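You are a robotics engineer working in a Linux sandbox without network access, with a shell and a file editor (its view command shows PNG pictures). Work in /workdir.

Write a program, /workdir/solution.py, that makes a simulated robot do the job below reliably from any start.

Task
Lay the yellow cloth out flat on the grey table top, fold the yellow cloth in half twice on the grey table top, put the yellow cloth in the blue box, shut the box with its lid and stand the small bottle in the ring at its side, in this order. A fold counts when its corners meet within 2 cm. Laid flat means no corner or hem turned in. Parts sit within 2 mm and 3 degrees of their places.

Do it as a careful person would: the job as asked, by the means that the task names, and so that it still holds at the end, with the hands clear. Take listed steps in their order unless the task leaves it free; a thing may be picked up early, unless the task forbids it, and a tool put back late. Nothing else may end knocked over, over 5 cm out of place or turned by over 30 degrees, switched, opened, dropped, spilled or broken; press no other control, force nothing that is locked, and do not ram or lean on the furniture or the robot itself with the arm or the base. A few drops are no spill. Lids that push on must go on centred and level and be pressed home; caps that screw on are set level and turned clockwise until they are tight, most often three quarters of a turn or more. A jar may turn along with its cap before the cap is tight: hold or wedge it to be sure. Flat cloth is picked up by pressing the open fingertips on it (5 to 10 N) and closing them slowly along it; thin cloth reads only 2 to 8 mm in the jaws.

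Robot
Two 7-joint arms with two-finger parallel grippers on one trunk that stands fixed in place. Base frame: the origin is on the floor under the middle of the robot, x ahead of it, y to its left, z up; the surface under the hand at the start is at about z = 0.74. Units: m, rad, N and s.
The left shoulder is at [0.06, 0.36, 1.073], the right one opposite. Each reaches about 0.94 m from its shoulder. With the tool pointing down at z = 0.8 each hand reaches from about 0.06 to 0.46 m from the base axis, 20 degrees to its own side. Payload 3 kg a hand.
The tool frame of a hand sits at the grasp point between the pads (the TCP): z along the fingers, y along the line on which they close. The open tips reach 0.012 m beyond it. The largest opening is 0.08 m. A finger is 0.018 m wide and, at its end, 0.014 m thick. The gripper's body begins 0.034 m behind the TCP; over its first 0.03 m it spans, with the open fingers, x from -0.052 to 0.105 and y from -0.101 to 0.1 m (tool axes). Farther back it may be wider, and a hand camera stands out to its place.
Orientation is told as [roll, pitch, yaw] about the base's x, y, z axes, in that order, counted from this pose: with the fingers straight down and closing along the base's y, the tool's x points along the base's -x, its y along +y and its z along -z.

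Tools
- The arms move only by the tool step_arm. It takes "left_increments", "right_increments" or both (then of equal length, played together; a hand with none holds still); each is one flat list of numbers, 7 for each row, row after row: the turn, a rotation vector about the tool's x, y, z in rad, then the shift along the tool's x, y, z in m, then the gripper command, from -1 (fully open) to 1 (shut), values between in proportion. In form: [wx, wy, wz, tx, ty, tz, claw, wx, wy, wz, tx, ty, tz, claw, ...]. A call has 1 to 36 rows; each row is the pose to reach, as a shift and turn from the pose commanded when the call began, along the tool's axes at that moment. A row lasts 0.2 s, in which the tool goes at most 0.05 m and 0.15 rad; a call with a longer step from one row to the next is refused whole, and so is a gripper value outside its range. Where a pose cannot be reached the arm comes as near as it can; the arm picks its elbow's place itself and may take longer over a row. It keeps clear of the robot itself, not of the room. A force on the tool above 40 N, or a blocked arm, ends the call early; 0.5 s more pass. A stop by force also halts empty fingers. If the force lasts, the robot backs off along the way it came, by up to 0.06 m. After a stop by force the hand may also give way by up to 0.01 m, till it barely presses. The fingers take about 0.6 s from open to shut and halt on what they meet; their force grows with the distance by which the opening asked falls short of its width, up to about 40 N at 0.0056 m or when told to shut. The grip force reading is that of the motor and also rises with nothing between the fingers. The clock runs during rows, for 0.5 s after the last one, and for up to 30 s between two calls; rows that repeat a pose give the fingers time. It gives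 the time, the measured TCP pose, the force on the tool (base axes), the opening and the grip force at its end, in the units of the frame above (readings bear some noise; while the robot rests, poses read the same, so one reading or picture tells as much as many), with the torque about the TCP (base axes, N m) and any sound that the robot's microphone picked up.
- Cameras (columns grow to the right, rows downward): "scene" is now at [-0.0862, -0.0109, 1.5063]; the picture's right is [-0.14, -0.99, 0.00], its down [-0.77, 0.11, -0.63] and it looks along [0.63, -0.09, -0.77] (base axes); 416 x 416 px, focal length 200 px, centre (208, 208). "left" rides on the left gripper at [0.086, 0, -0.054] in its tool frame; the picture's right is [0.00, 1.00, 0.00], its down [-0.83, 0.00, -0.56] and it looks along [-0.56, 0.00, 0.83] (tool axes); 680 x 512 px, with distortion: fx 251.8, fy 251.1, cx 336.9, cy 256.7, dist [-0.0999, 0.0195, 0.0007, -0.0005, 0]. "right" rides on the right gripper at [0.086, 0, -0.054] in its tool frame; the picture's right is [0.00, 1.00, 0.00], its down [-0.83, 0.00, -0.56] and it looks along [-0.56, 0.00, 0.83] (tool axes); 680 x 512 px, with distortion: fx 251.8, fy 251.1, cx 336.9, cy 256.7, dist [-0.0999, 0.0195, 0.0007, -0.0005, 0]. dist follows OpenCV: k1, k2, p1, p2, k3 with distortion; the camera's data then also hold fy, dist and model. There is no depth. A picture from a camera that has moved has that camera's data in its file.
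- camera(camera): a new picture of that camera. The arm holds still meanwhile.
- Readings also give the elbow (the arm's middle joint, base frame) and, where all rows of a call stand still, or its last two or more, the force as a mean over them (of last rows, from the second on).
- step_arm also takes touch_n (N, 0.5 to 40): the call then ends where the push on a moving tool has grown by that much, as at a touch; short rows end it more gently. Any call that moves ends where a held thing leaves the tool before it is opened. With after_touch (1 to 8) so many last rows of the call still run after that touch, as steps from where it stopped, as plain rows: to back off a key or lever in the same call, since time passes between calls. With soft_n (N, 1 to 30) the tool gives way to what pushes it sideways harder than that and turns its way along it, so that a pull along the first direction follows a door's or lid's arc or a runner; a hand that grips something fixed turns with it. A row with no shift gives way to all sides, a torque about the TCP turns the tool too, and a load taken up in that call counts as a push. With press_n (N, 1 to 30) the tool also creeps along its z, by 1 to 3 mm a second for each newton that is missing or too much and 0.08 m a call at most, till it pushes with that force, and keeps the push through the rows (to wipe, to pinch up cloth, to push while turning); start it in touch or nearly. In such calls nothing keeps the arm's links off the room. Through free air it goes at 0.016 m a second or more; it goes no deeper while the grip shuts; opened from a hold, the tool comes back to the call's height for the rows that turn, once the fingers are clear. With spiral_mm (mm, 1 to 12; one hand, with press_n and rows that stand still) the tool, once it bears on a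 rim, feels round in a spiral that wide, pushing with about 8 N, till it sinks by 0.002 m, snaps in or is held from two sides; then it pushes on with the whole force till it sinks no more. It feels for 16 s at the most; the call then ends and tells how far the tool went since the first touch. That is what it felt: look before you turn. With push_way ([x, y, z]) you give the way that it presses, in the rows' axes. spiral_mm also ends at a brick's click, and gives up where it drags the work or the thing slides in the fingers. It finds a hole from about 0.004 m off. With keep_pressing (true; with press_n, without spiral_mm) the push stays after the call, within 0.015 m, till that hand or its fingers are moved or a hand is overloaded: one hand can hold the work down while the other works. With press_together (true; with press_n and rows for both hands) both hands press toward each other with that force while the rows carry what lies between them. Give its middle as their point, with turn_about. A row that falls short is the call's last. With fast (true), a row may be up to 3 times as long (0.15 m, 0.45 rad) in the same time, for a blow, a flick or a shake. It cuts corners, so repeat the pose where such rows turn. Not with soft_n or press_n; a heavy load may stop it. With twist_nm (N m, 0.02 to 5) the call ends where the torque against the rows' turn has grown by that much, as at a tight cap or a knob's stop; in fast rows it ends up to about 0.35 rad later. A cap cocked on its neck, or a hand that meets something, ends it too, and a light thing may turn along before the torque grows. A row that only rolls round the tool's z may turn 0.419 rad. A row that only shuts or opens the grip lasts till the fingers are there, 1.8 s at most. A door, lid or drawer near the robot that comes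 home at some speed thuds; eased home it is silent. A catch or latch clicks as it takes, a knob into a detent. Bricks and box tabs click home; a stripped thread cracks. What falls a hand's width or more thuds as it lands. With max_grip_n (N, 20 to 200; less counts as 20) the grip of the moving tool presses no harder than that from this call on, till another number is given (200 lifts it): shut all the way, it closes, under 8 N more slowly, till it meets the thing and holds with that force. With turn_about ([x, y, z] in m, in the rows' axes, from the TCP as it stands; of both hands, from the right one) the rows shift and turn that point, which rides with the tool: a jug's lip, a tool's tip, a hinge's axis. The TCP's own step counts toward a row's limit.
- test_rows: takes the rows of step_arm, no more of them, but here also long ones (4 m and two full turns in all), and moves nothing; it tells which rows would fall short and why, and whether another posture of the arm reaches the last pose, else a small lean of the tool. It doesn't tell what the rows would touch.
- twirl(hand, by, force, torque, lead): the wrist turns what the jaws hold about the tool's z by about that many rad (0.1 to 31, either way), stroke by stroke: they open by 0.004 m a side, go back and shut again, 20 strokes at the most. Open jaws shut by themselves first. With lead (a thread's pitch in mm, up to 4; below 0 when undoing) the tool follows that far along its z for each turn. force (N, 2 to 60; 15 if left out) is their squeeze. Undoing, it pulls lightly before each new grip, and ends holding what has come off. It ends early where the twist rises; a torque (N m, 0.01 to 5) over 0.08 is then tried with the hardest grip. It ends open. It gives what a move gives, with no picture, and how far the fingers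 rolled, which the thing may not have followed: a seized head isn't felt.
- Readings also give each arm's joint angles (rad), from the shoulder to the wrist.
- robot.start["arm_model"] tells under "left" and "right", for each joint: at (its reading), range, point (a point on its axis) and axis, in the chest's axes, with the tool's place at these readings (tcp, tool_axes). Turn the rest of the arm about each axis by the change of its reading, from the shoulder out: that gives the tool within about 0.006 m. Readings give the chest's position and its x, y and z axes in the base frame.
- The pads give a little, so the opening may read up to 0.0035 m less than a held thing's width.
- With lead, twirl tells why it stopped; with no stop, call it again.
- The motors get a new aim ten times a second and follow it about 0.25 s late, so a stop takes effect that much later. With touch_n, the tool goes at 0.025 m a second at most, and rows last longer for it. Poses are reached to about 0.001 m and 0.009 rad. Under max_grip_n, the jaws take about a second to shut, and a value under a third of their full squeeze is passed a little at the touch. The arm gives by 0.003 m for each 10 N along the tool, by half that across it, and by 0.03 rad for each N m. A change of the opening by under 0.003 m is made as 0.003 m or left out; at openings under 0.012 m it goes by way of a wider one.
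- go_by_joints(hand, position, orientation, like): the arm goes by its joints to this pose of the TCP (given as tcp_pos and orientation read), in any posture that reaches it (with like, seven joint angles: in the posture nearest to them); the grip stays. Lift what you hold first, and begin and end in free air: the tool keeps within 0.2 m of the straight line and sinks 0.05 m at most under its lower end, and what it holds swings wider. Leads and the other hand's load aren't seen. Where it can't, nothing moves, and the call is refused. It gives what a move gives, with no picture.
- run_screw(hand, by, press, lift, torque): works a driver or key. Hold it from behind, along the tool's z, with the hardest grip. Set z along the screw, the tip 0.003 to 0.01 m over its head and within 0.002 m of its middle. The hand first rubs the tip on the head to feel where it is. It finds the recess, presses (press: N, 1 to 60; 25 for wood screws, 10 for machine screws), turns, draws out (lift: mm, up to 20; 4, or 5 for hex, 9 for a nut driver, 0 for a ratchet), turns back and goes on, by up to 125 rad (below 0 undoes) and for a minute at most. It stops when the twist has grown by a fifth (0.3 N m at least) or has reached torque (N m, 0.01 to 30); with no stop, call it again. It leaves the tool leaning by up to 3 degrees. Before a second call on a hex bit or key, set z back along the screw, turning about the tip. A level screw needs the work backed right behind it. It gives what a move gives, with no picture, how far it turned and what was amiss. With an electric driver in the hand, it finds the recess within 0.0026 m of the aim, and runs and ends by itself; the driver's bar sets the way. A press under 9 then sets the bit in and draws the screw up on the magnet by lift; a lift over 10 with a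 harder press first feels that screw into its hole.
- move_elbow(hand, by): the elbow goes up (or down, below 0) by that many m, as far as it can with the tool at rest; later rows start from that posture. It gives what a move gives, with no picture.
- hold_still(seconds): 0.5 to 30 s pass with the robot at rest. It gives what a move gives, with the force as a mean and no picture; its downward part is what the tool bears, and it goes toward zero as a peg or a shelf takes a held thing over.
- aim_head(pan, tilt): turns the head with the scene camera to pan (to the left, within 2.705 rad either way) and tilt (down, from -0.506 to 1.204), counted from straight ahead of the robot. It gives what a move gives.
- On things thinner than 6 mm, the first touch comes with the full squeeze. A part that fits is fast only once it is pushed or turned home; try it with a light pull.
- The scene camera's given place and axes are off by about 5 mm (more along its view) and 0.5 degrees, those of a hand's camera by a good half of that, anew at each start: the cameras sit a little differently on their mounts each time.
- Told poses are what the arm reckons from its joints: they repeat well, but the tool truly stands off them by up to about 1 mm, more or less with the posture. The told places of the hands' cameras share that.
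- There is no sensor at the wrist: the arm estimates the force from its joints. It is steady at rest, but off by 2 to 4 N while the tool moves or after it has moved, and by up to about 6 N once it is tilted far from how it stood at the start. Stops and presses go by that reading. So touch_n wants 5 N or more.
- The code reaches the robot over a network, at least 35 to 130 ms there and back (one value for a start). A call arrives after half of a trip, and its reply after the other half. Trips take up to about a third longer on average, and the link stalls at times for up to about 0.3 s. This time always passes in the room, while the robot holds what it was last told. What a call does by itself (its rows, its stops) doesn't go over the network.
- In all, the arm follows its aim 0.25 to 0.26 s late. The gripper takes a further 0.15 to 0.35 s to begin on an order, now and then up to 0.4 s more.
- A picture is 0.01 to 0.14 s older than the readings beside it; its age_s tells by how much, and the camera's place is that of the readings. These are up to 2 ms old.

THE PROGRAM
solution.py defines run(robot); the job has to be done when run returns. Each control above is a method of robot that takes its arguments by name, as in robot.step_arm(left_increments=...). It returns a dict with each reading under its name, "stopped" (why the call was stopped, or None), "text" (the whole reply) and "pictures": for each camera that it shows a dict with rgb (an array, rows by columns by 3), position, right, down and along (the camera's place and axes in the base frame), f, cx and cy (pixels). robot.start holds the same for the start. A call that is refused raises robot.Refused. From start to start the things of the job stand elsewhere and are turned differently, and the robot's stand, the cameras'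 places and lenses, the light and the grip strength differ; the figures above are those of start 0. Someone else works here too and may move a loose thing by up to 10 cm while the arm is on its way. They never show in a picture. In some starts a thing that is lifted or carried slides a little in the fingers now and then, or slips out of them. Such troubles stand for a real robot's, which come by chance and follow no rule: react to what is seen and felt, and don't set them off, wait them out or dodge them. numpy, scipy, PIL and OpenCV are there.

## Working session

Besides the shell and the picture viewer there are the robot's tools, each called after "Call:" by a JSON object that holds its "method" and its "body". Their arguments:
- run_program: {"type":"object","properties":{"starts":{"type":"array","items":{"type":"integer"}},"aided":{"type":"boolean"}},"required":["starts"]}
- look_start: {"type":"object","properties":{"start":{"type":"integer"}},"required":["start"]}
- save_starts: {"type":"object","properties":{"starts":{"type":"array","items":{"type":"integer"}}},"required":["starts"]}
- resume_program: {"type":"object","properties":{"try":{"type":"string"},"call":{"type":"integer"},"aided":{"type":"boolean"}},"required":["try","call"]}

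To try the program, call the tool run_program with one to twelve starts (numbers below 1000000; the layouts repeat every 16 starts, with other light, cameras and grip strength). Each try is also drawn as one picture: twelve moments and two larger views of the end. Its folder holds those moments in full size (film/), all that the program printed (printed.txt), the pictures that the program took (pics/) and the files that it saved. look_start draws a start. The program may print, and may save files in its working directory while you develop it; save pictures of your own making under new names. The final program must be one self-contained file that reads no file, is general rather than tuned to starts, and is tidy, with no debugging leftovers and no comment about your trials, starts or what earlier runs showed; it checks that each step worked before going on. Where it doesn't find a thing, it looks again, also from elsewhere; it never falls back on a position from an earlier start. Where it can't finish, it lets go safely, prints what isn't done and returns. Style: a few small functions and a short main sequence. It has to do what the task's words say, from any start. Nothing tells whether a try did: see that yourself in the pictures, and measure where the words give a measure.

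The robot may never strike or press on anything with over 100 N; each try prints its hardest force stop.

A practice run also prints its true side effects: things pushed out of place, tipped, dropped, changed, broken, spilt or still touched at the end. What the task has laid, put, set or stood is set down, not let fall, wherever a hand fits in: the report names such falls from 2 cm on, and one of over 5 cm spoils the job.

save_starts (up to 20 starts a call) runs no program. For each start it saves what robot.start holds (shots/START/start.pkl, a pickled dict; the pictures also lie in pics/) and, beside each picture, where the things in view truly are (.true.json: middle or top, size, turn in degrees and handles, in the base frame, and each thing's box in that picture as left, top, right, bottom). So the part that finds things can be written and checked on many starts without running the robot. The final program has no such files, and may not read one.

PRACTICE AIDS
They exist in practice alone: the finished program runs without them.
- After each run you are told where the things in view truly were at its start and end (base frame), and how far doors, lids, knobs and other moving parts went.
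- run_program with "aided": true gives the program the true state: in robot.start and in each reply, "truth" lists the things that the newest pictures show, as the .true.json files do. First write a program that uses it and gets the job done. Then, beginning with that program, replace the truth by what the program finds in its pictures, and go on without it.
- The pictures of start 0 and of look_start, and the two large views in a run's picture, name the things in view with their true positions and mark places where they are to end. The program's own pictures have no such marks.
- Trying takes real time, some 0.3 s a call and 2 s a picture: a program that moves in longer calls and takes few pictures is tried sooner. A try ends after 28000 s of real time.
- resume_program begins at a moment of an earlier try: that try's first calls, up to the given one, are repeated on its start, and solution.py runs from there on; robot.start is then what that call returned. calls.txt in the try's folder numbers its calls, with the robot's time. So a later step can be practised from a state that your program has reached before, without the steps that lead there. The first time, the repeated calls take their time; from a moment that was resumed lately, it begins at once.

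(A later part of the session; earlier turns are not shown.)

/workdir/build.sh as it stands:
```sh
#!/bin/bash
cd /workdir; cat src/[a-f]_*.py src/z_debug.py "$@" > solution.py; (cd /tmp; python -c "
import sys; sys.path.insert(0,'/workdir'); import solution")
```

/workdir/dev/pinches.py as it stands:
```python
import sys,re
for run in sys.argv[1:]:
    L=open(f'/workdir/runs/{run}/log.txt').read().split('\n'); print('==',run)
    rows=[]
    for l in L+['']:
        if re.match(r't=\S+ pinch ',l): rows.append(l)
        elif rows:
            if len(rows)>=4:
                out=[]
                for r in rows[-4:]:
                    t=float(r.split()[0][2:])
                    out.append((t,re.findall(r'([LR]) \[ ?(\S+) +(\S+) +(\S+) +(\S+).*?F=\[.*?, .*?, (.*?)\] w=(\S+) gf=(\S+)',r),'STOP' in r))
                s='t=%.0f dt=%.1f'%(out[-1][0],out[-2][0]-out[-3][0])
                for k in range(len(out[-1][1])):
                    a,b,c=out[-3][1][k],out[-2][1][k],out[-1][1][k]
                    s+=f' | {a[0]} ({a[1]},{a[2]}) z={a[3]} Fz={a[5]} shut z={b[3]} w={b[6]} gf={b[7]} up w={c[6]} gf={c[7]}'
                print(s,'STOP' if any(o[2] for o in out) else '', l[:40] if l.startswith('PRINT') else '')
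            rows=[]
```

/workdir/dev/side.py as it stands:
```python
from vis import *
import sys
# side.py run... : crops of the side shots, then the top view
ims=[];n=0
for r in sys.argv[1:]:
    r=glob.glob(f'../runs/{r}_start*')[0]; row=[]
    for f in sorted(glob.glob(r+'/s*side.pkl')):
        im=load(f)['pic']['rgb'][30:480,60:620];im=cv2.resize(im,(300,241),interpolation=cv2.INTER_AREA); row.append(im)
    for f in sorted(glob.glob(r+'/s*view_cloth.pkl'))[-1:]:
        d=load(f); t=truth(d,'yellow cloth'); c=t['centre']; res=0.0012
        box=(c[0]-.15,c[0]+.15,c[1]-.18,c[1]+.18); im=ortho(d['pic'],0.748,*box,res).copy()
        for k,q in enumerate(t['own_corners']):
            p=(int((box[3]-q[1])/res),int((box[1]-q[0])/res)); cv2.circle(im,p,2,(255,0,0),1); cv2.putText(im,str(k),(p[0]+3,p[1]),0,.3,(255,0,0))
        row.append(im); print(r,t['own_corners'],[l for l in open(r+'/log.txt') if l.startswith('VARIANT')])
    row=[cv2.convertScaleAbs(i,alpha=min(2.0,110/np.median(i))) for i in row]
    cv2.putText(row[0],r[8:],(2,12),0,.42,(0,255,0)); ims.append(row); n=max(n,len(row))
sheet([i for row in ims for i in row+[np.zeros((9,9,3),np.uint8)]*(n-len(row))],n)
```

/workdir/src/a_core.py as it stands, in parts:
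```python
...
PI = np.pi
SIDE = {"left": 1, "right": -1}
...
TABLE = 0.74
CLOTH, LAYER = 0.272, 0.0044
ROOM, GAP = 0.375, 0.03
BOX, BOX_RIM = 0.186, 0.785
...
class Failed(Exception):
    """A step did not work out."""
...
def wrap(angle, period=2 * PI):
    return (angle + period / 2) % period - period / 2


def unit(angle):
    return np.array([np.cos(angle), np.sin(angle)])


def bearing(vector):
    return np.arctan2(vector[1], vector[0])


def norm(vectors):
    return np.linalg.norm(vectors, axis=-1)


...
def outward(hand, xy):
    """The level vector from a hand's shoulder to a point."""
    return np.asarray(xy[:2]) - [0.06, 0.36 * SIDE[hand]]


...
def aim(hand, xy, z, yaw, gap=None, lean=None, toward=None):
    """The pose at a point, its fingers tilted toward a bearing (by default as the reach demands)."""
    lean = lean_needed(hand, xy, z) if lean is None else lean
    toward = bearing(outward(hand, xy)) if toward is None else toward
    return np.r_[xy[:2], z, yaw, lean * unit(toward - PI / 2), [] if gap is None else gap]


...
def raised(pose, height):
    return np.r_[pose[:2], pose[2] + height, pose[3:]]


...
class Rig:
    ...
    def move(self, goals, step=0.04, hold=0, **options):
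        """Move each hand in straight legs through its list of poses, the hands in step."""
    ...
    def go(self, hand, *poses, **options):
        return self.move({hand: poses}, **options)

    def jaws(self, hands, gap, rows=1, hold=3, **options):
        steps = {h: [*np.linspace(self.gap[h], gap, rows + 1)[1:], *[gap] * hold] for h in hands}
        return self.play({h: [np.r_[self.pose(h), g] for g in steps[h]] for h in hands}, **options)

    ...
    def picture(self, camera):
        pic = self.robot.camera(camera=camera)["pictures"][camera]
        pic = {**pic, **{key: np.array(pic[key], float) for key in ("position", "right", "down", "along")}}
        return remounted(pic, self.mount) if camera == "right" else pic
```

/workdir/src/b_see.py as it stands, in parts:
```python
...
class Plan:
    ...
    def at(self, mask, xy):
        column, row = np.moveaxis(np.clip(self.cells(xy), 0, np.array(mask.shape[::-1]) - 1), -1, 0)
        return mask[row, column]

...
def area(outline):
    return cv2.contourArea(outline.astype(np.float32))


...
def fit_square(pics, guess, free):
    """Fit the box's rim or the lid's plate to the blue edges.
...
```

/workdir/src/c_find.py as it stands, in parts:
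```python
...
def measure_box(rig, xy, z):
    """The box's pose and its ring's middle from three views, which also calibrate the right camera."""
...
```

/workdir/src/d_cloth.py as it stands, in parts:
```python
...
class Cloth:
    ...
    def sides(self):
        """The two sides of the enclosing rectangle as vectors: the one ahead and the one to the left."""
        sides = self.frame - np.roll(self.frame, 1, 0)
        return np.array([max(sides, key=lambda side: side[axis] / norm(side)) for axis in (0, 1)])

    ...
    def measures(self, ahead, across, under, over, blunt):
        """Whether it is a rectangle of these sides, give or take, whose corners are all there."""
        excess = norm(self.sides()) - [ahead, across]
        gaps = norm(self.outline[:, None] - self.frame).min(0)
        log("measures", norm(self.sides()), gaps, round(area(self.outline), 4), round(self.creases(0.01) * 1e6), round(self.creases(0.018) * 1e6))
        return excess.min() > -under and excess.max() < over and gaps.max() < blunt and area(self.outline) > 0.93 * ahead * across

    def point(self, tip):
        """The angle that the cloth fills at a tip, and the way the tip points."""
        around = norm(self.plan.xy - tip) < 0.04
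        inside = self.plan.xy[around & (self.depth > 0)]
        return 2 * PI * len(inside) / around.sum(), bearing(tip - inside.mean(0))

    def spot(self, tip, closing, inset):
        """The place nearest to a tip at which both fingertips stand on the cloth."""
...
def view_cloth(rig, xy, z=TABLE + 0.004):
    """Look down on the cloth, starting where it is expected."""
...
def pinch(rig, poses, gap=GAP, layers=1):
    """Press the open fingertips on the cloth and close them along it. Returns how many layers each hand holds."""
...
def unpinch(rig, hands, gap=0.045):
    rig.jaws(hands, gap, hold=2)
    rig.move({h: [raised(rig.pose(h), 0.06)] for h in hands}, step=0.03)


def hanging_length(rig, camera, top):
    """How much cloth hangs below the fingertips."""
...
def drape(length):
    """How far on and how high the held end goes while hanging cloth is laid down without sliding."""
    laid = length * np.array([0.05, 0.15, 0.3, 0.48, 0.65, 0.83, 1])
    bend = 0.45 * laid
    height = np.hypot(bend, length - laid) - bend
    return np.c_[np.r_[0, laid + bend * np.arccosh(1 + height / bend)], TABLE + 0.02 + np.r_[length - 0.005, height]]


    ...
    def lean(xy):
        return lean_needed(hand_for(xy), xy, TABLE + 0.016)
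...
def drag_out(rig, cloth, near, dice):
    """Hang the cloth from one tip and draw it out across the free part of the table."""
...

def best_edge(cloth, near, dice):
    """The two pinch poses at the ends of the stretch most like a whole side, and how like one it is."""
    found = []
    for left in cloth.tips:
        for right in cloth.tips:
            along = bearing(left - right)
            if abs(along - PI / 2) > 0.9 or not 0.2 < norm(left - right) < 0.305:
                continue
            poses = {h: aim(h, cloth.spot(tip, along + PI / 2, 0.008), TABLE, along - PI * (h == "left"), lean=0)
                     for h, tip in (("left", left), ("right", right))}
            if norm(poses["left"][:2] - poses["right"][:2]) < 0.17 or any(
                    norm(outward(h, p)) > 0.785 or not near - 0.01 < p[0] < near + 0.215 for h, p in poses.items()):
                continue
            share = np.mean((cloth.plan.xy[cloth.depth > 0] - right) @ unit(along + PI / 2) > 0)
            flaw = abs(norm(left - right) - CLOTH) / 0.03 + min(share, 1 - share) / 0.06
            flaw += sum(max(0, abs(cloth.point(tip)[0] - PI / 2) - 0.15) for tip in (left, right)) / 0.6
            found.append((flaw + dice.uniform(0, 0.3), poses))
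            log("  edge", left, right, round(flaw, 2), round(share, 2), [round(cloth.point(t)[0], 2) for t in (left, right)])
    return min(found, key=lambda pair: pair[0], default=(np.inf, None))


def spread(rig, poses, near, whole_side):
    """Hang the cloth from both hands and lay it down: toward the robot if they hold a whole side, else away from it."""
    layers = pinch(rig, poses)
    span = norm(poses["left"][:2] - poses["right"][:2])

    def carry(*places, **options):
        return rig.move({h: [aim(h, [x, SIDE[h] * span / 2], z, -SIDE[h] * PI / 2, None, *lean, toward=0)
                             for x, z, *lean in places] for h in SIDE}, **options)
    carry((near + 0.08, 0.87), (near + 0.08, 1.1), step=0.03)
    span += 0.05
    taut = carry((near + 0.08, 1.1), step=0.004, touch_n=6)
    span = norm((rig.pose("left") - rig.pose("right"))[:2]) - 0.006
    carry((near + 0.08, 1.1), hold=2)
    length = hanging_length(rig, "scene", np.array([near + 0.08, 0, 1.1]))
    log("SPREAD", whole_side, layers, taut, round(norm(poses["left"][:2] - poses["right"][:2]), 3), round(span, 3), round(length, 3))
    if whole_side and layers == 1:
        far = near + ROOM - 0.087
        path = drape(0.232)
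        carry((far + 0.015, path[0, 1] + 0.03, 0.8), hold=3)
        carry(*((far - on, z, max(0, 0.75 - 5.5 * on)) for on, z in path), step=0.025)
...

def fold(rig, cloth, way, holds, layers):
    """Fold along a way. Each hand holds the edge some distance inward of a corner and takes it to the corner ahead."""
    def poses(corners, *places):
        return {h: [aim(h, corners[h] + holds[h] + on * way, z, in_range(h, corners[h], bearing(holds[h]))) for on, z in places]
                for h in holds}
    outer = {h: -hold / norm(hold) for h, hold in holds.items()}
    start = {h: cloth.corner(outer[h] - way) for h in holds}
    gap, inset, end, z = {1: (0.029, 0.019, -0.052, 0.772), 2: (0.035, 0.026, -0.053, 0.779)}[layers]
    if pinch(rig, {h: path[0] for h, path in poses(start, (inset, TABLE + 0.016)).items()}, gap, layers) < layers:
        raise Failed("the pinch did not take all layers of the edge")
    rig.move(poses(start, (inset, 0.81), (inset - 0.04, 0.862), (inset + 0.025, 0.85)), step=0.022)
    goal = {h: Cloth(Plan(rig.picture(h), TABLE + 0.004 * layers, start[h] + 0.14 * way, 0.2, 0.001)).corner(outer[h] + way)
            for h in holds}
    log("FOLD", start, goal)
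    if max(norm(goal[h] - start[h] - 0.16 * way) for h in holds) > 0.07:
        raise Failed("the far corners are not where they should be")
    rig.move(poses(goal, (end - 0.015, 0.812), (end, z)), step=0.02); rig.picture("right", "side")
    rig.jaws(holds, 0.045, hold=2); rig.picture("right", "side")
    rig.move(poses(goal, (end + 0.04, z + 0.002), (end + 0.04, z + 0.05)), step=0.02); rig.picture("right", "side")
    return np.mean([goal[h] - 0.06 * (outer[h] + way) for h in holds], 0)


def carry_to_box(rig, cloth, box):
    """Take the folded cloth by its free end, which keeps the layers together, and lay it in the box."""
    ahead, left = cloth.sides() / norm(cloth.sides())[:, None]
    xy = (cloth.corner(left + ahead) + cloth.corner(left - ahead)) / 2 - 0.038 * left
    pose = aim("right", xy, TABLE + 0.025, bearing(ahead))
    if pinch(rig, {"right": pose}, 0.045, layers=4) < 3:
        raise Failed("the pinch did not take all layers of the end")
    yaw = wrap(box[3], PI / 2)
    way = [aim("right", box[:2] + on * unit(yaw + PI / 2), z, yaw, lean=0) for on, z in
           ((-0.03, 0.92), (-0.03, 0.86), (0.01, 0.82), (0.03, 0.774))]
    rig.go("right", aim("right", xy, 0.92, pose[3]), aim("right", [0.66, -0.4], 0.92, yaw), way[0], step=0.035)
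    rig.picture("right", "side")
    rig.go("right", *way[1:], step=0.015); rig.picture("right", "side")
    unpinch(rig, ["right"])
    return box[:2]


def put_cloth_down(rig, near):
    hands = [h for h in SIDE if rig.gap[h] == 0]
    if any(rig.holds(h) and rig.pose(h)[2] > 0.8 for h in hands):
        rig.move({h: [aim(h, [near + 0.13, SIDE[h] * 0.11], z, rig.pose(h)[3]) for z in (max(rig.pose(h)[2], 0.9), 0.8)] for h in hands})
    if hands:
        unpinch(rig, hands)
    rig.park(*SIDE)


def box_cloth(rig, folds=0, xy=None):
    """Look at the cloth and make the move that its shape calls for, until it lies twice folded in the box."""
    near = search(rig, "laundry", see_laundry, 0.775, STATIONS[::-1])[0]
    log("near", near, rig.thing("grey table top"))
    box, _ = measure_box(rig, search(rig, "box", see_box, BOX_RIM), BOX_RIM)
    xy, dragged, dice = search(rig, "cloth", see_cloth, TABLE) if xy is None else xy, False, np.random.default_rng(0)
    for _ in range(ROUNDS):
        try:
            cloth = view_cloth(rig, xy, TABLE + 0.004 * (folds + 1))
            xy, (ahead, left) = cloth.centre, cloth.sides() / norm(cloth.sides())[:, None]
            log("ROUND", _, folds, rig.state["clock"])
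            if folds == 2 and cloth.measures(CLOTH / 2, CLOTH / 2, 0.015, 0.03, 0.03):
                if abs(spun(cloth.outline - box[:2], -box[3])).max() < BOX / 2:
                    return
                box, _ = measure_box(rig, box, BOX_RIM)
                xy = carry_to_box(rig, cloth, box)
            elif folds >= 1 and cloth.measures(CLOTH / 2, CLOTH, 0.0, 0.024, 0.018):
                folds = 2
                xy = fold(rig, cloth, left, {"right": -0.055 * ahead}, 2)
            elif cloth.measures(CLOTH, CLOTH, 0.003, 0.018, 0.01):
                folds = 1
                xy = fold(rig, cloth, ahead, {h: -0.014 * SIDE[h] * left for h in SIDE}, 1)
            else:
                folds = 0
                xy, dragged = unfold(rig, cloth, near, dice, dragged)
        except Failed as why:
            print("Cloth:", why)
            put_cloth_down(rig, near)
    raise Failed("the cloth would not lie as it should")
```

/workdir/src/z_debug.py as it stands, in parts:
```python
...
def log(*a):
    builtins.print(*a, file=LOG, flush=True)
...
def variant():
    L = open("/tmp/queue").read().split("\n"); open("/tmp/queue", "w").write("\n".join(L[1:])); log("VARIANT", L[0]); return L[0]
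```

Call:
{"method": "resume_program", "body": {"try": "027_start7", "call": 135, "aided": true}}

```text
start 7: the program ran to its end; ended at 309 s after 21 calls; force stops 0; side effects: none; picture: runs/029_start7/film.png
truly, at the start (base frame, m): yellow cloth middle [0.542, -0.427, 0.755], its own corners [[0.513, -0.442, 0.743], [0.546, -0.55, 0.745], [0.654, -0.518, 0.743], [0.613, -0.342, 0.743]], 46% lying open; grey table top top [0.597, -0.203, 0.74], turned 90.0 degrees; cloth box top [0.365, -0.699, 0.744], turned -85.0 degrees; blue box middle [0.367, -0.717, 0.762], turned -85.0 degrees; blue lid middle [0.641, -0.644, 0.757], turned -12.0 degrees; small bottle middle [0.575, -0.817, 0.787], turned 84.0 degrees; folded orange t-shirt middle [0.449, -0.165, 0.771], turned -89.0 degrees; folded orange t-shirt middle [0.452, -0.16, 0.75], turned -91.0 degrees; orange t-shirt middle [0.474, 0.234, 0.766], its own corners (two of the hem, then the upper outer ends) [[0.492, 0.227, 0.741], [0.458, 0.285, 0.741], [0.436, 0.321, 0.745], [0.54, 0.161, 0.741]], the middle of its top edge [0.474, 0.349, 0.741], 24% lying open
truly, at the end (base frame, m): yellow cloth middle [0.369, -0.701, 0.759], its own corners [[0.422, -0.638, 0.765], [0.421, -0.623, 0.755], [0.433, -0.633, 0.755], [0.425, -0.631, 0.747]], 26% lying open; grey table top top [0.597, -0.203, 0.74], turned 90.0 degrees; cloth box top [0.365, -0.699, 0.744], turned -85.0 degrees; blue box middle [0.367, -0.717, 0.762], turned -85.0 degrees; blue lid middle [0.641, -0.644, 0.757], turned -12.0 degrees; small bottle middle [0.575, -0.817, 0.787], turned 84.0 degrees; orange t-shirt middle [0.474, 0.234, 0.766], its own corners (two of the hem, then the upper outer ends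) [[0.492, 0.227, 0.741], [0.458, 0.285, 0.741], [0.436, 0.321, 0.745], [0.54, 0.161, 0.741]], the middle of its top edge [0.474, 0.349, 0.741], 24% lying open
```

Call:
{"method": "resume_program", "body": {"try": "027_start7", "call": 135, "aided": true}}

```text
start 7: the program ran to its end; ended at 302 s after 21 calls; force stops 0; side effects: none; picture: runs/030_start7/film.png
truly, at the start (base frame, m): yellow cloth middle [0.542, -0.427, 0.755], its own corners [[0.513, -0.442, 0.743], [0.546, -0.55, 0.745], [0.654, -0.518, 0.743], [0.613, -0.342, 0.743]], 46% lying open; grey table top top [0.597, -0.203, 0.74], turned 90.0 degrees; cloth box top [0.365, -0.699, 0.744], turned -85.0 degrees; blue box middle [0.367, -0.717, 0.762], turned -85.0 degrees; blue lid middle [0.641, -0.644, 0.757], turned -12.0 degrees; small bottle middle [0.575, -0.817, 0.787], turned 84.0 degrees; folded orange t-shirt middle [0.449, -0.165, 0.771], turned -89.0 degrees; folded orange t-shirt middle [0.452, -0.16, 0.75], turned -91.0 degrees; orange t-shirt middle [0.474, 0.234, 0.766], its own corners (two of the hem, then the upper outer ends) [[0.492, 0.227, 0.741], [0.458, 0.285, 0.741], [0.436, 0.321, 0.745], [0.54, 0.161, 0.741]], the middle of its top edge [0.474, 0.349, 0.741], 24% lying open
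truly, at the end (base frame, m): yellow cloth middle [0.363, -0.687, 0.764], its own corners [[0.425, -0.643, 0.763], [0.417, -0.623, 0.751], [0.43, -0.638, 0.752], [0.419, -0.635, 0.747]], 20% lying open; grey table top top [0.597, -0.203, 0.74], turned 90.0 degrees; cloth box top [0.365, -0.699, 0.744], turned -85.0 degrees; blue box middle [0.367, -0.717, 0.762], turned -85.0 degrees; blue lid middle [0.641, -0.644, 0.757], turned -12.0 degrees; small bottle middle [0.575, -0.817, 0.787], turned 84.0 degrees; orange t-shirt middle [0.474, 0.234, 0.766], its own corners (two of the hem, then the upper outer ends) [[0.492, 0.227, 0.741], [0.458, 0.285, 0.741], [0.436, 0.321, 0.745], [0.54, 0.161, 0.741]], the middle of its top edge [0.474, 0.349, 0.741], 24% lying open
```

```bash
cd /workdir/dev && rm -f /tmp/m.png; python side.py 028 029 030; python pinches.py 0{28,29,30}_start7
```

```text
../runs/028_start7 [[0.424, -0.652, 0.762], [0.42, -0.638, 0.747], [0.426, -0.652, 0.749], [0.423, -0.676, 0.747]] ['VARIANT 0.07 0 0 0 0\n']
../runs/029_start7 [[0.422, -0.638, 0.765], [0.421, -0.623, 0.755], [0.433, -0.633, 0.755], [0.425, -0.631, 0.747]] ['VARIANT 0.07 0 0 -1.57 0\n']
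../runs/030_start7 [[0.425, -0.643, 0.763], [0.417, -0.623, 0.751], [0.43, -0.638, 0.752], [0.419, -0.635, 0.747]] ['VARIANT 0.07 0 0.018 0 0\n']
== 028_start7
t=284 dt=4.0 | R (0.699,-0.008) z=0.766 Fz=8.8 shut z=0.767 w=0.0184 gf=23 up w=0.0178 gf=22  
== 029_start7
t=288 dt=4.2 | R (0.7,-0.007) z=0.766 Fz=8.5 shut z=0.766 w=0.0171 gf=25 up w=0.0169 gf=25  
== 030_start7
t=284 dt=3.0 | R (0.699,0.01) z=0.765 Fz=6.7 shut z=0.765 w=0.0167 gf=25 up w=0.016 gf=25  
```

View /tmp/m.png

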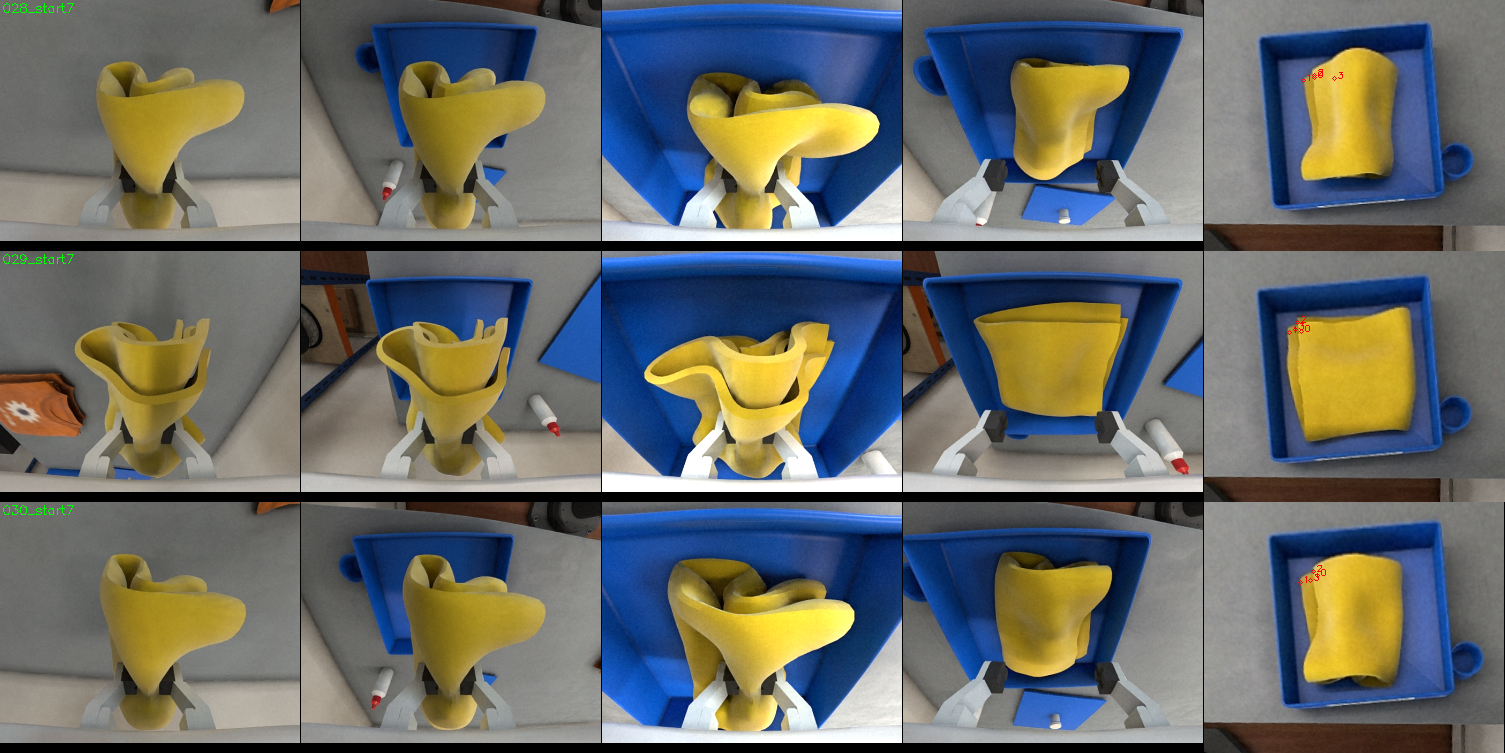

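```bash
cd /workdir && python - <<'E'
p='src/d_cloth.py'; s=open(p).read()
def sub(a,b,new):
    global s
    i=s.index(a); j=s.index(b,i); s=s[:i]+new+s[j:]
sub("def best_edge","def fold(rig",'''def best_edge(cloth, near, dice):
    """The flaw of the stretch most like a whole side, the poses that pinch its ends, and whether the cloth lies beyond."""
    def usable(hand, pose):
        fingers = pose[:2] + np.outer([-1, 1], unit(pose[3] + PI / 2)) * (GAP / 2 + 0.007)
        return norm(outward(hand, pose)) < 0.785 and pose[0] > near and cloth.plan.at(cloth.room, fingers).min() > 0.013
    found = [(np.inf, None, False)]
    for left in cloth.tips:
        for right in cloth.tips:
            along = bearing(left - right)
            if abs(along - PI / 2) > 0.9 or not 0.2 < norm(left - right) < 0.305:
                continue
            poses = {h: aim(h, cloth.spot(tip, along + PI / 2, 0.009), TABLE, along - PI * (h == "left"), lean=0)
                     for h, tip in (("left", left), ("right", right))}
            if norm(poses["left"][:2] - poses["right"][:2]) > 0.17 and all(usable(*item) for item in poses.items()):
                beyond = np.mean((cloth.plan.xy[cloth.depth > 0] - right) @ unit(along - PI / 2) > 0)
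                flaw = abs(norm(left - right) - CLOTH) / 0.03 + min(beyond, 1 - beyond) / 0.06
                flaw += sum(max(0, abs(cloth.point(tip)[0] - PI / 2) - 0.15) for tip in (left, right)) / 0.6
                found.append((flaw + dice.uniform(0, 0.3), poses, beyond > 0.5))
    return min(found, key=lambda edge: edge[0])


def carry_spread(rig, places, wider=0.0, **options):
    """Move both hands side by side through places given as x, z and perhaps a forward lean."""
    span = norm((rig.pose("left") - rig.pose("right"))[:2]) + wider
    return rig.move({h: [aim(h, [x, SIDE[h] * span / 2], z, -SIDE[h] * PI / 2, None, *lean, toward=0)
                         for x, z, *lean in places] for h in SIDE}, **options)


def hang_spread(rig, poses, near):
    """Lift the cloth by two pinches and stretch it between the hands. Returns how many layers they hold."""
    layers = pinch(rig, poses)
    carry_spread(rig, [(near + 0.08, 0.87), (near + 0.08, 1.1)], step=0.03)
    taut = carry_spread(rig, [(near + 0.08, 1.1)], wider=0.05, step=0.004, touch_n=6)
    carry_spread(rig, [(near + 0.08, 1.1)], wider=-0.006, hold=2)
    log("SPREAD", layers, taut, round(norm(poses["left"][:2] - poses["right"][:2]), 3), round(norm((rig.pose("left") - rig.pose("right"))[:2]), 3))
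    return layers


def lay_away(rig, near):
    """Lay the hanging cloth down away from the robot, which leaves its lower end in front."""
    path = drape(hanging_length(rig, "scene", np.array([near + 0.08, 0, 1.1])))
    carry_spread(rig, [(near + 0.01, path[0, 1] + 0.02)], hold=2)
    carry_spread(rig, [(near + min(0.045 + on, 0.24), max(z, 0.78)) for on, z in path], step=0.025)
    unpinch(rig, SIDE)


def lay_flat(rig, near):
    """Lay the cloth that hangs by a whole side toward the robot and smooth out the pinched ridges."""
    far, path = near + ROOM - 0.087, drape(0.235)
    carry_spread(rig, [(far + 0.015, path[0, 1] + 0.03, 0.8)], hold=3)
    carry_spread(rig, [(far - on, z, max(0, 0.75 - 5.5 * on)) for on, z in path], step=0.025)
    if MODE == "press":
        rig.jaws(SIDE, 0, hold=2, press_n=5)
        rig.move({h: [np.r_[rig.pose(h) - [0.013, 0, 0, 0, 0, 0], GAP]] for h in SIDE}, step=0.003, hold=2, press_n=5)
        rig.move({h: [raised(rig.pose(h), 0.06)] for h in SIDE}, step=0.03)
    else:
        rig.move({h: [raised(rig.pose(h), 0.016)] for h in SIDE})
        unpinch(rig, SIDE)


def unfold(rig, cloth, near, dice, dragged):
    """One move toward a flat cloth. Returns where the cloth is to be expected, and whether the move was a drag."""
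    flaw, poses, beyond = best_edge(cloth, near, dice)
    fairly_open = area(cloth.outline) > 0.6 * CLOTH ** 2
    log("EDGE", round(flaw, 2), beyond, fairly_open)
    if flaw > 4.5 or not (fairly_open or dragged):
        return drag_out(rig, cloth, near, dice), True
    if hang_spread(rig, poses, near) == 1 and flaw < 1.2 and fairly_open and beyond:
        lay_flat(rig, near)
    else:
        lay_away(rig, near)
    return np.array([near + 0.15, 0]), False


''')
sub("def carry_to_box","def put_cloth_down",'''def lift_folded(rig, cloth):
    """Pinch the middle of the folded cloth along its last fold, so that it springs back flat when let go."""
    pose = aim("right", cloth.centre, TABLE + 0.025, bearing(cloth.sides()[1]))
    return pinch(rig, {"right": pose}, 0.07, layers=4)


def carry_folded(rig, xy, yaw):
    here = rig.pose("right")
    via = np.array([0.64, -0.38])
    rig.go("right", aim("right", here, 0.9, here[3]), aim("right", via, 0.9, (here[3] + yaw) / 2), aim("right", xy, 0.9, yaw), step=0.035, hold=1)


def set_folded(rig):
    here = rig.pose("right")
    rig.go("right", np.r_[here[:2], 0.81, here[3:]])
    rig.go("right", np.r_[here[:2], 0.775, here[3:]], step=0.005, touch_n=8)
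    unpinch(rig, ["right"], 0.07)


def into_box(rig, cloth, box):
    if lift_folded(rig, cloth) < 4:
        raise Failed("the pinch did not take all layers")
    carry_folded(rig, box, wrap(box[3], PI / 2))
    seen, _, share = fit_square([rig.picture("right")], box, [])
    log("hover", seen - box, share)
    if share < 0.2 or norm(seen[:2] - box[:2]) > 0.006:
        raise Failed("the box has moved")
    set_folded(rig)
    return box[:2]


''')
s=s.replace('''                box, _ = measure_box(rig, box, BOX_RIM)
                xy = carry_to_box(rig, cloth, box)''','''                box, _ = measure_box(rig, box, BOX_RIM)
                xy = into_box(rig, cloth, box)''')
s=s.replace('''; rig.picture("right", "side")''','')
open(p,'w').write(s)
E
cat > dev/e17.py <<'E'
OFFSET = []; ROUNDS = 3
def run(robot):
    global MODE
    g = Rig(robot); MODE = variant(); g.gap = {h: 0 for h in SIDE}
    lay_flat(g, g.pose("left")[0] - 0.08)
    g.picture("right", "side"); g.picture("left", "side")
    view_cloth(g, np.array([0.73, 0])).measures(CLOTH, CLOTH, 0, 0, 0)
E
./build.sh dev/e17.py; printf "press\nhigh\npress\nhigh\n" > /tmp/queue; grep camera runs/015_start5/calls.txt | tail -7 | tr '\n' ';'
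```

```text
85 197.0 s camera;94 214.1 s camera;103 234.8 s camera;113 254.5 s camera;122 273.2 s camera;132 292.9 s camera;141 312.1 s camera;
```

Call:
{"method": "resume_program", "body": {"try": "015_start13", "call": 87, "aided": true}}

```text
start 13: the program ran to its end; ended at 204 s after 11 calls; force stops 0; side effects: none; picture: runs/031_start13/film.png
truly, at the start (base frame, m): yellow cloth middle [0.457, -0.388, 0.756], its own corners [[0.441, -0.403, 0.743], [0.465, -0.511, 0.744], [0.531, -0.479, 0.743], [0.537, -0.308, 0.743]], 41% lying open; grey table top top [0.597, -0.153, 0.74], turned 90.0 degrees; cloth box top [0.417, -0.704, 0.744], turned -89.0 degrees; blue box middle [0.417, -0.723, 0.762], turned -89.0 degrees; blue lid middle [0.752, -0.613, 0.757], turned 141.0 degrees; small bottle middle [0.625, -0.805, 0.787], turned 152.0 degrees; folded orange t-shirt middle [0.449, -0.115, 0.771], turned -89.0 degrees; folded orange t-shirt middle [0.452, -0.11, 0.75], turned -91.0 degrees
truly, at the end (base frame, m): yellow cloth middle [0.721, 0.0, 0.743], its own corners [[0.582, -0.137, 0.745], [0.582, 0.138, 0.743], [0.858, 0.137, 0.743], [0.857, -0.14, 0.744]], 98% lying open; grey table top top [0.597, -0.153, 0.74], turned 90.0 degrees; blue box middle [0.417, -0.723, 0.762], turned -89.0 degrees; blue lid middle [0.752, -0.613, 0.757], turned 141.0 degrees; orange t-shirt middle [0.474, 0.284, 0.766], its own corners (two of the hem, then the upper outer ends) [[0.492, 0.277, 0.741], [0.458, 0.335, 0.741], [0.436, 0.371, 0.745], [0.54, 0.211, 0.741]], the middle of its top edge [0.474, 0.399, 0.741], 24% lying open; folded orange t-shirt middle [0.449, -0.115, 0.771], turned -89.0 degrees; folded orange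 t-shirt middle [0.452, -0.11, 0.75], turned -91.0 degrees
```

Call:
{"method": "resume_program", "body": {"try": "015_start13", "call": 87, "aided": true}}

```text
start 13: the program ran to its end; ended at 203 s after 11 calls; force stops 0; side effects: none; picture: runs/032_start13/film.png
truly, at the start (base frame, m): yellow cloth middle [0.457, -0.388, 0.756], its own corners [[0.441, -0.403, 0.743], [0.465, -0.511, 0.744], [0.531, -0.479, 0.743], [0.537, -0.308, 0.743]], 41% lying open; grey table top top [0.597, -0.153, 0.74], turned 90.0 degrees; cloth box top [0.417, -0.704, 0.744], turned -89.0 degrees; blue box middle [0.417, -0.723, 0.762], turned -89.0 degrees; blue lid middle [0.752, -0.613, 0.757], turned 141.0 degrees; small bottle middle [0.625, -0.805, 0.787], turned 152.0 degrees; folded orange t-shirt middle [0.449, -0.115, 0.771], turned -89.0 degrees; folded orange t-shirt middle [0.452, -0.11, 0.75], turned -91.0 degrees
truly, at the end (base frame, m): yellow cloth middle [0.72, 0.0, 0.743], its own corners [[0.604, -0.135, 0.743], [0.579, 0.137, 0.743], [0.856, 0.138, 0.743], [0.856, -0.139, 0.744]], 96% lying open; grey table top top [0.597, -0.153, 0.74], turned 90.0 degrees; blue box middle [0.417, -0.723, 0.762], turned -89.0 degrees; blue lid middle [0.752, -0.613, 0.757], turned 141.0 degrees; orange t-shirt middle [0.474, 0.284, 0.766], its own corners (two of the hem, then the upper outer ends) [[0.492, 0.277, 0.741], [0.458, 0.335, 0.741], [0.436, 0.371, 0.745], [0.54, 0.211, 0.741]], the middle of its top edge [0.474, 0.399, 0.741], 24% lying open; folded orange t-shirt middle [0.449, -0.115, 0.771], turned -89.0 degrees; folded orange t-shirt middle [0.452, -0.11, 0.75], turned -91.0 degrees
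```

Call:
{"method": "resume_program", "body": {"try": "015_start5", "call": 103, "aided": true}}

```text
start 5: the program ran to its end; ended at 252 s after 11 calls; force stops 0; side effects: none; picture: runs/033_start5/film.png
truly, at the start (base frame, m): yellow cloth middle [0.549, -0.379, 0.756], its own corners [[0.525, -0.385, 0.742], [0.553, -0.503, 0.746], [0.616, -0.476, 0.744], [0.629, -0.308, 0.743]], 40% lying open; grey table top top [0.647, -0.153, 0.74], turned 90.0 degrees; cloth box top [0.404, -0.668, 0.744], turned -94.0 degrees; blue box middle [0.403, -0.686, 0.762], turned -94.0 degrees; blue lid middle [0.726, -0.623, 0.757], turned 92.0 degrees; small bottle middle [0.581, -0.8, 0.787], turned 46.0 degrees; folded orange t-shirt middle [0.499, -0.115, 0.771], turned -89.0 degrees; folded orange t-shirt middle [0.502, -0.11, 0.75], turned -91.0 degrees; orange t-shirt middle [0.524, 0.284, 0.766], its own corners (two of the hem, then the upper outer ends) [[0.542, 0.277, 0.741], [0.508, 0.335, 0.741], [0.486, 0.371, 0.745], [0.59, 0.211, 0.741]], the middle of its top edge [0.524, 0.399, 0.741], 24% lying open
truly, at the end (base frame, m): yellow cloth middle [0.769, -0.001, 0.743], its own corners [[0.63, 0.138, 0.743], [0.906, 0.136, 0.743], [0.906, -0.141, 0.743], [0.63, -0.137, 0.743]], 99% lying open; grey table top top [0.647, -0.153, 0.74], turned 90.0 degrees; blue box middle [0.403, -0.686, 0.762], turned -94.0 degrees; blue lid middle [0.726, -0.623, 0.757], turned 92.0 degrees; orange t-shirt middle [0.524, 0.284, 0.766], its own corners (two of the hem, then the upper outer ends) [[0.542, 0.277, 0.741], [0.508, 0.335, 0.741], [0.486, 0.371, 0.745], [0.59, 0.211, 0.741]], the middle of its top edge [0.524, 0.399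, 0.741], 24% lying open; folded orange t-shirt middle [0.499, -0.115, 0.771], turned -89.0 degrees; folded orange t-shirt middle [0.502, -0.11, 0.75], turned -91.0 degrees
```

Call:
{"method": "resume_program", "body": {"try": "015_start5", "call": 103, "aided": true}}

```text
start 5: the program ran to its end; ended at 251 s after 11 calls; force stops 0; side effects: none; picture: runs/034_start5/film.png
truly, at the start (base frame, m): yellow cloth middle [0.549, -0.379, 0.756], its own corners [[0.525, -0.385, 0.742], [0.553, -0.503, 0.746], [0.616, -0.476, 0.744], [0.629, -0.308, 0.743]], 40% lying open; grey table top top [0.647, -0.153, 0.74], turned 90.0 degrees; cloth box top [0.404, -0.668, 0.744], turned -94.0 degrees; blue box middle [0.403, -0.686, 0.762], turned -94.0 degrees; blue lid middle [0.726, -0.623, 0.757], turned 92.0 degrees; small bottle middle [0.581, -0.8, 0.787], turned 46.0 degrees; folded orange t-shirt middle [0.499, -0.115, 0.771], turned -89.0 degrees; folded orange t-shirt middle [0.502, -0.11, 0.75], turned -91.0 degrees; orange t-shirt middle [0.524, 0.284, 0.766], its own corners (two of the hem, then the upper outer ends) [[0.542, 0.277, 0.741], [0.508, 0.335, 0.741], [0.486, 0.371, 0.745], [0.59, 0.211, 0.741]], the middle of its top edge [0.524, 0.399, 0.741], 24% lying open
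truly, at the end (base frame, m): yellow cloth middle [0.771, -0.001, 0.745], its own corners [[0.659, 0.138, 0.745], [0.906, 0.135, 0.743], [0.905, -0.142, 0.743], [0.659, -0.135, 0.743]], 94% lying open; grey table top top [0.647, -0.153, 0.74], turned 90.0 degrees; blue box middle [0.403, -0.686, 0.762], turned -94.0 degrees; blue lid middle [0.726, -0.623, 0.757], turned 92.0 degrees; orange t-shirt middle [0.524, 0.284, 0.766], its own corners (two of the hem, then the upper outer ends) [[0.542, 0.277, 0.741], [0.508, 0.335, 0.741], [0.486, 0.371, 0.745], [0.59, 0.211, 0.741]], the middle of its top edge [0.524, 0.399, 0.741], 24% lying open; folded orange t-shirt middle [0.499, -0.115, 0.771], turned -89.0 degrees; folded orange t-shirt middle [0.502, -0.11, 0.75], turned -91.0 degrees
```

```bash
cd /workdir/dev && rm -f /tmp/m.png; python side.py 031 032 033 034; grep -h measures ../runs/03[1-4]*/log.txt
```

```text
../runs/031_start13 [[0.582, -0.137, 0.745], [0.582, 0.138, 0.743], [0.858, 0.137, 0.743], [0.857, -0.14, 0.744]] ['VARIANT press\n']
../runs/032_start13 [[0.604, -0.135, 0.743], [0.579, 0.137, 0.743], [0.856, 0.138, 0.743], [0.856, -0.139, 0.744]] ['VARIANT high\n']
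../runs/033_start5 [[0.63, 0.138, 0.743], [0.906, 0.136, 0.743], [0.906, -0.141, 0.743], [0.63, -0.137, 0.743]] ['VARIANT press\n']
../runs/034_start5 [[0.659, 0.138, 0.745], [0.906, 0.135, 0.743], [0.905, -0.142, 0.743], [0.659, -0.135, 0.743]] ['VARIANT high\n']
measures [0.278 0.28 ] [0.0036 0.0057 0.0092 0.0036] 0.0759 0 0
measures [0.2783 0.2812] [0.0039 0.0228 0.0063 0.01  ] 0.074 924 611
measures [0.2775 0.2817] [0.0053 0.0057 0.0106 0.0038] 0.0757 0 0
measures [0.2674 0.2871] [0.0204 0.0066 0.014  0.0204] 0.0709 836 717
```

View /tmp/m.png

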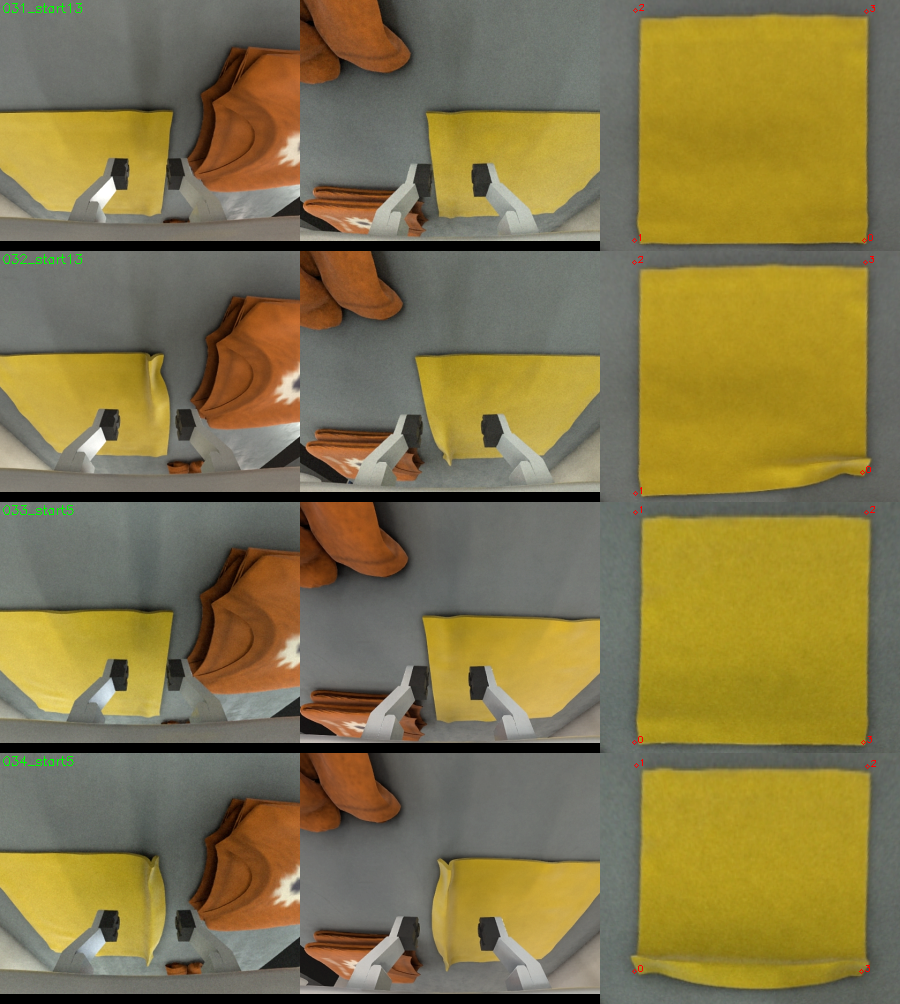

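```bash
cd /workdir && python - <<'E'
p='src/d_cloth.py'; s=open(p).read()
i=s.index('    if MODE == "press":'); j=s.index("def unfold(")
s=s[:i]+'''    rig.jaws(SIDE, 0, hold=2, press_n=5)
    rig.move({h: [np.r_[rig.pose(h) - [0.013, 0, 0, 0, 0, 0], GAP]] for h in SIDE}, step=0.003, hold=2, press_n=5)
    rig.move({h: [raised(rig.pose(h), 0.06)] for h in SIDE}, step=0.03)


'''+s[j:]
s=s.replace("near + ROOM - 0.087, drape(0.235)","near + ROOM - 0.08, drape(0.232)")
open(p,'w').write(s)
E
for r in 009_start8 010_start8 011_start8 012_start8 013_start8; do echo "== $r"; grep -n -E "left the tool|^lid|^cap|^high|PRINT" runs/$r/log.txt | sed -E 's/ E=\[[^]]*\] q=\[[^]]*\]//g; s/ +/ /g' | cut -c1-250; done; grep -l "left the tool" runs/0{09,10,11}*/log.txt
```

```text
== 009_start8
45:t=49.0 run R [ 0.65 -0.712 0.864 1.901 -0.43 -0.141] F=[-1.6, -0.8, 1.5] w=0.0106 gf=0.0 STOP stopped in row 2 (right hand): the held thing left the tool; the commanded pose is now the
== 010_start8
28:lid [ 0.8334 -0.7054 0.7491 0.1946 -0.0038 -0.003 ] 0.7185483870967742 {'name': 'blue lid', 'centre': [0.833, -0.706, 0.757], 'size': [0.186, 0.186, 0.034], 'yaw': -79.0, 'tilt': 0, 'foot_top_z': [0.74, 0.775]}
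29:t=39.9 seat_lid R [ 0.83 -0.705 0.896 2.708 -0.151 -0.32 ] F=[-3.1, -0.5, 1.9] w=0.0 gf=32.7 STOP stopped in row 5 (right hand): the held thing left the tool; the commanded pose is now the
30:PRINT stopped in row 5 (right hand): the held thing left the tool
== 011_start8
28:lid [ 0.8336 -0.7043 0.7491 0.1914 -0.001 -0.0013] 0.7185483870967742 {'name': 'blue lid', 'centre': [0.833, -0.705, 0.757], 'size': [0.186, 0.186, 0.034], 'yaw': -79.0, 'tilt': 0, 'foot_top_z': [0.74, 0.775]}
31:lid [ 0.4646 -0.6583 0.8045 -2.429 0.0054 0.0102] 0.510483870967742 {'name': 'blue lid', 'centre': [0.463, -0.657, 0.813], 'size': [0.186, 0.186, 0.034], 'yaw': 131.0, 'tilt': 0, 'foot_top_z': [0.796, 0.831]}
34:high 0.0004090725038137233
35:high 0.0004090725038137233
52:cap [ 0.6524 -0.7125 0.8183] {'name': 'small bottle', 'centre': [0.651, -0.712, 0.787], 'size': [0.03, 0.03, 0.094], 'yaw': -26.0, 'tilt': 0, 'foot_top_z': [0.74, 0.834]}
61:high -0.00019999999999997797
62:high -0.00019999999999997797
66:PRINT stopped in row 3 (right hand): the arm was blocked
== 012_start8
== 013_start8
runs/009_start8/log.txt
runs/010_start8/log.txt
```

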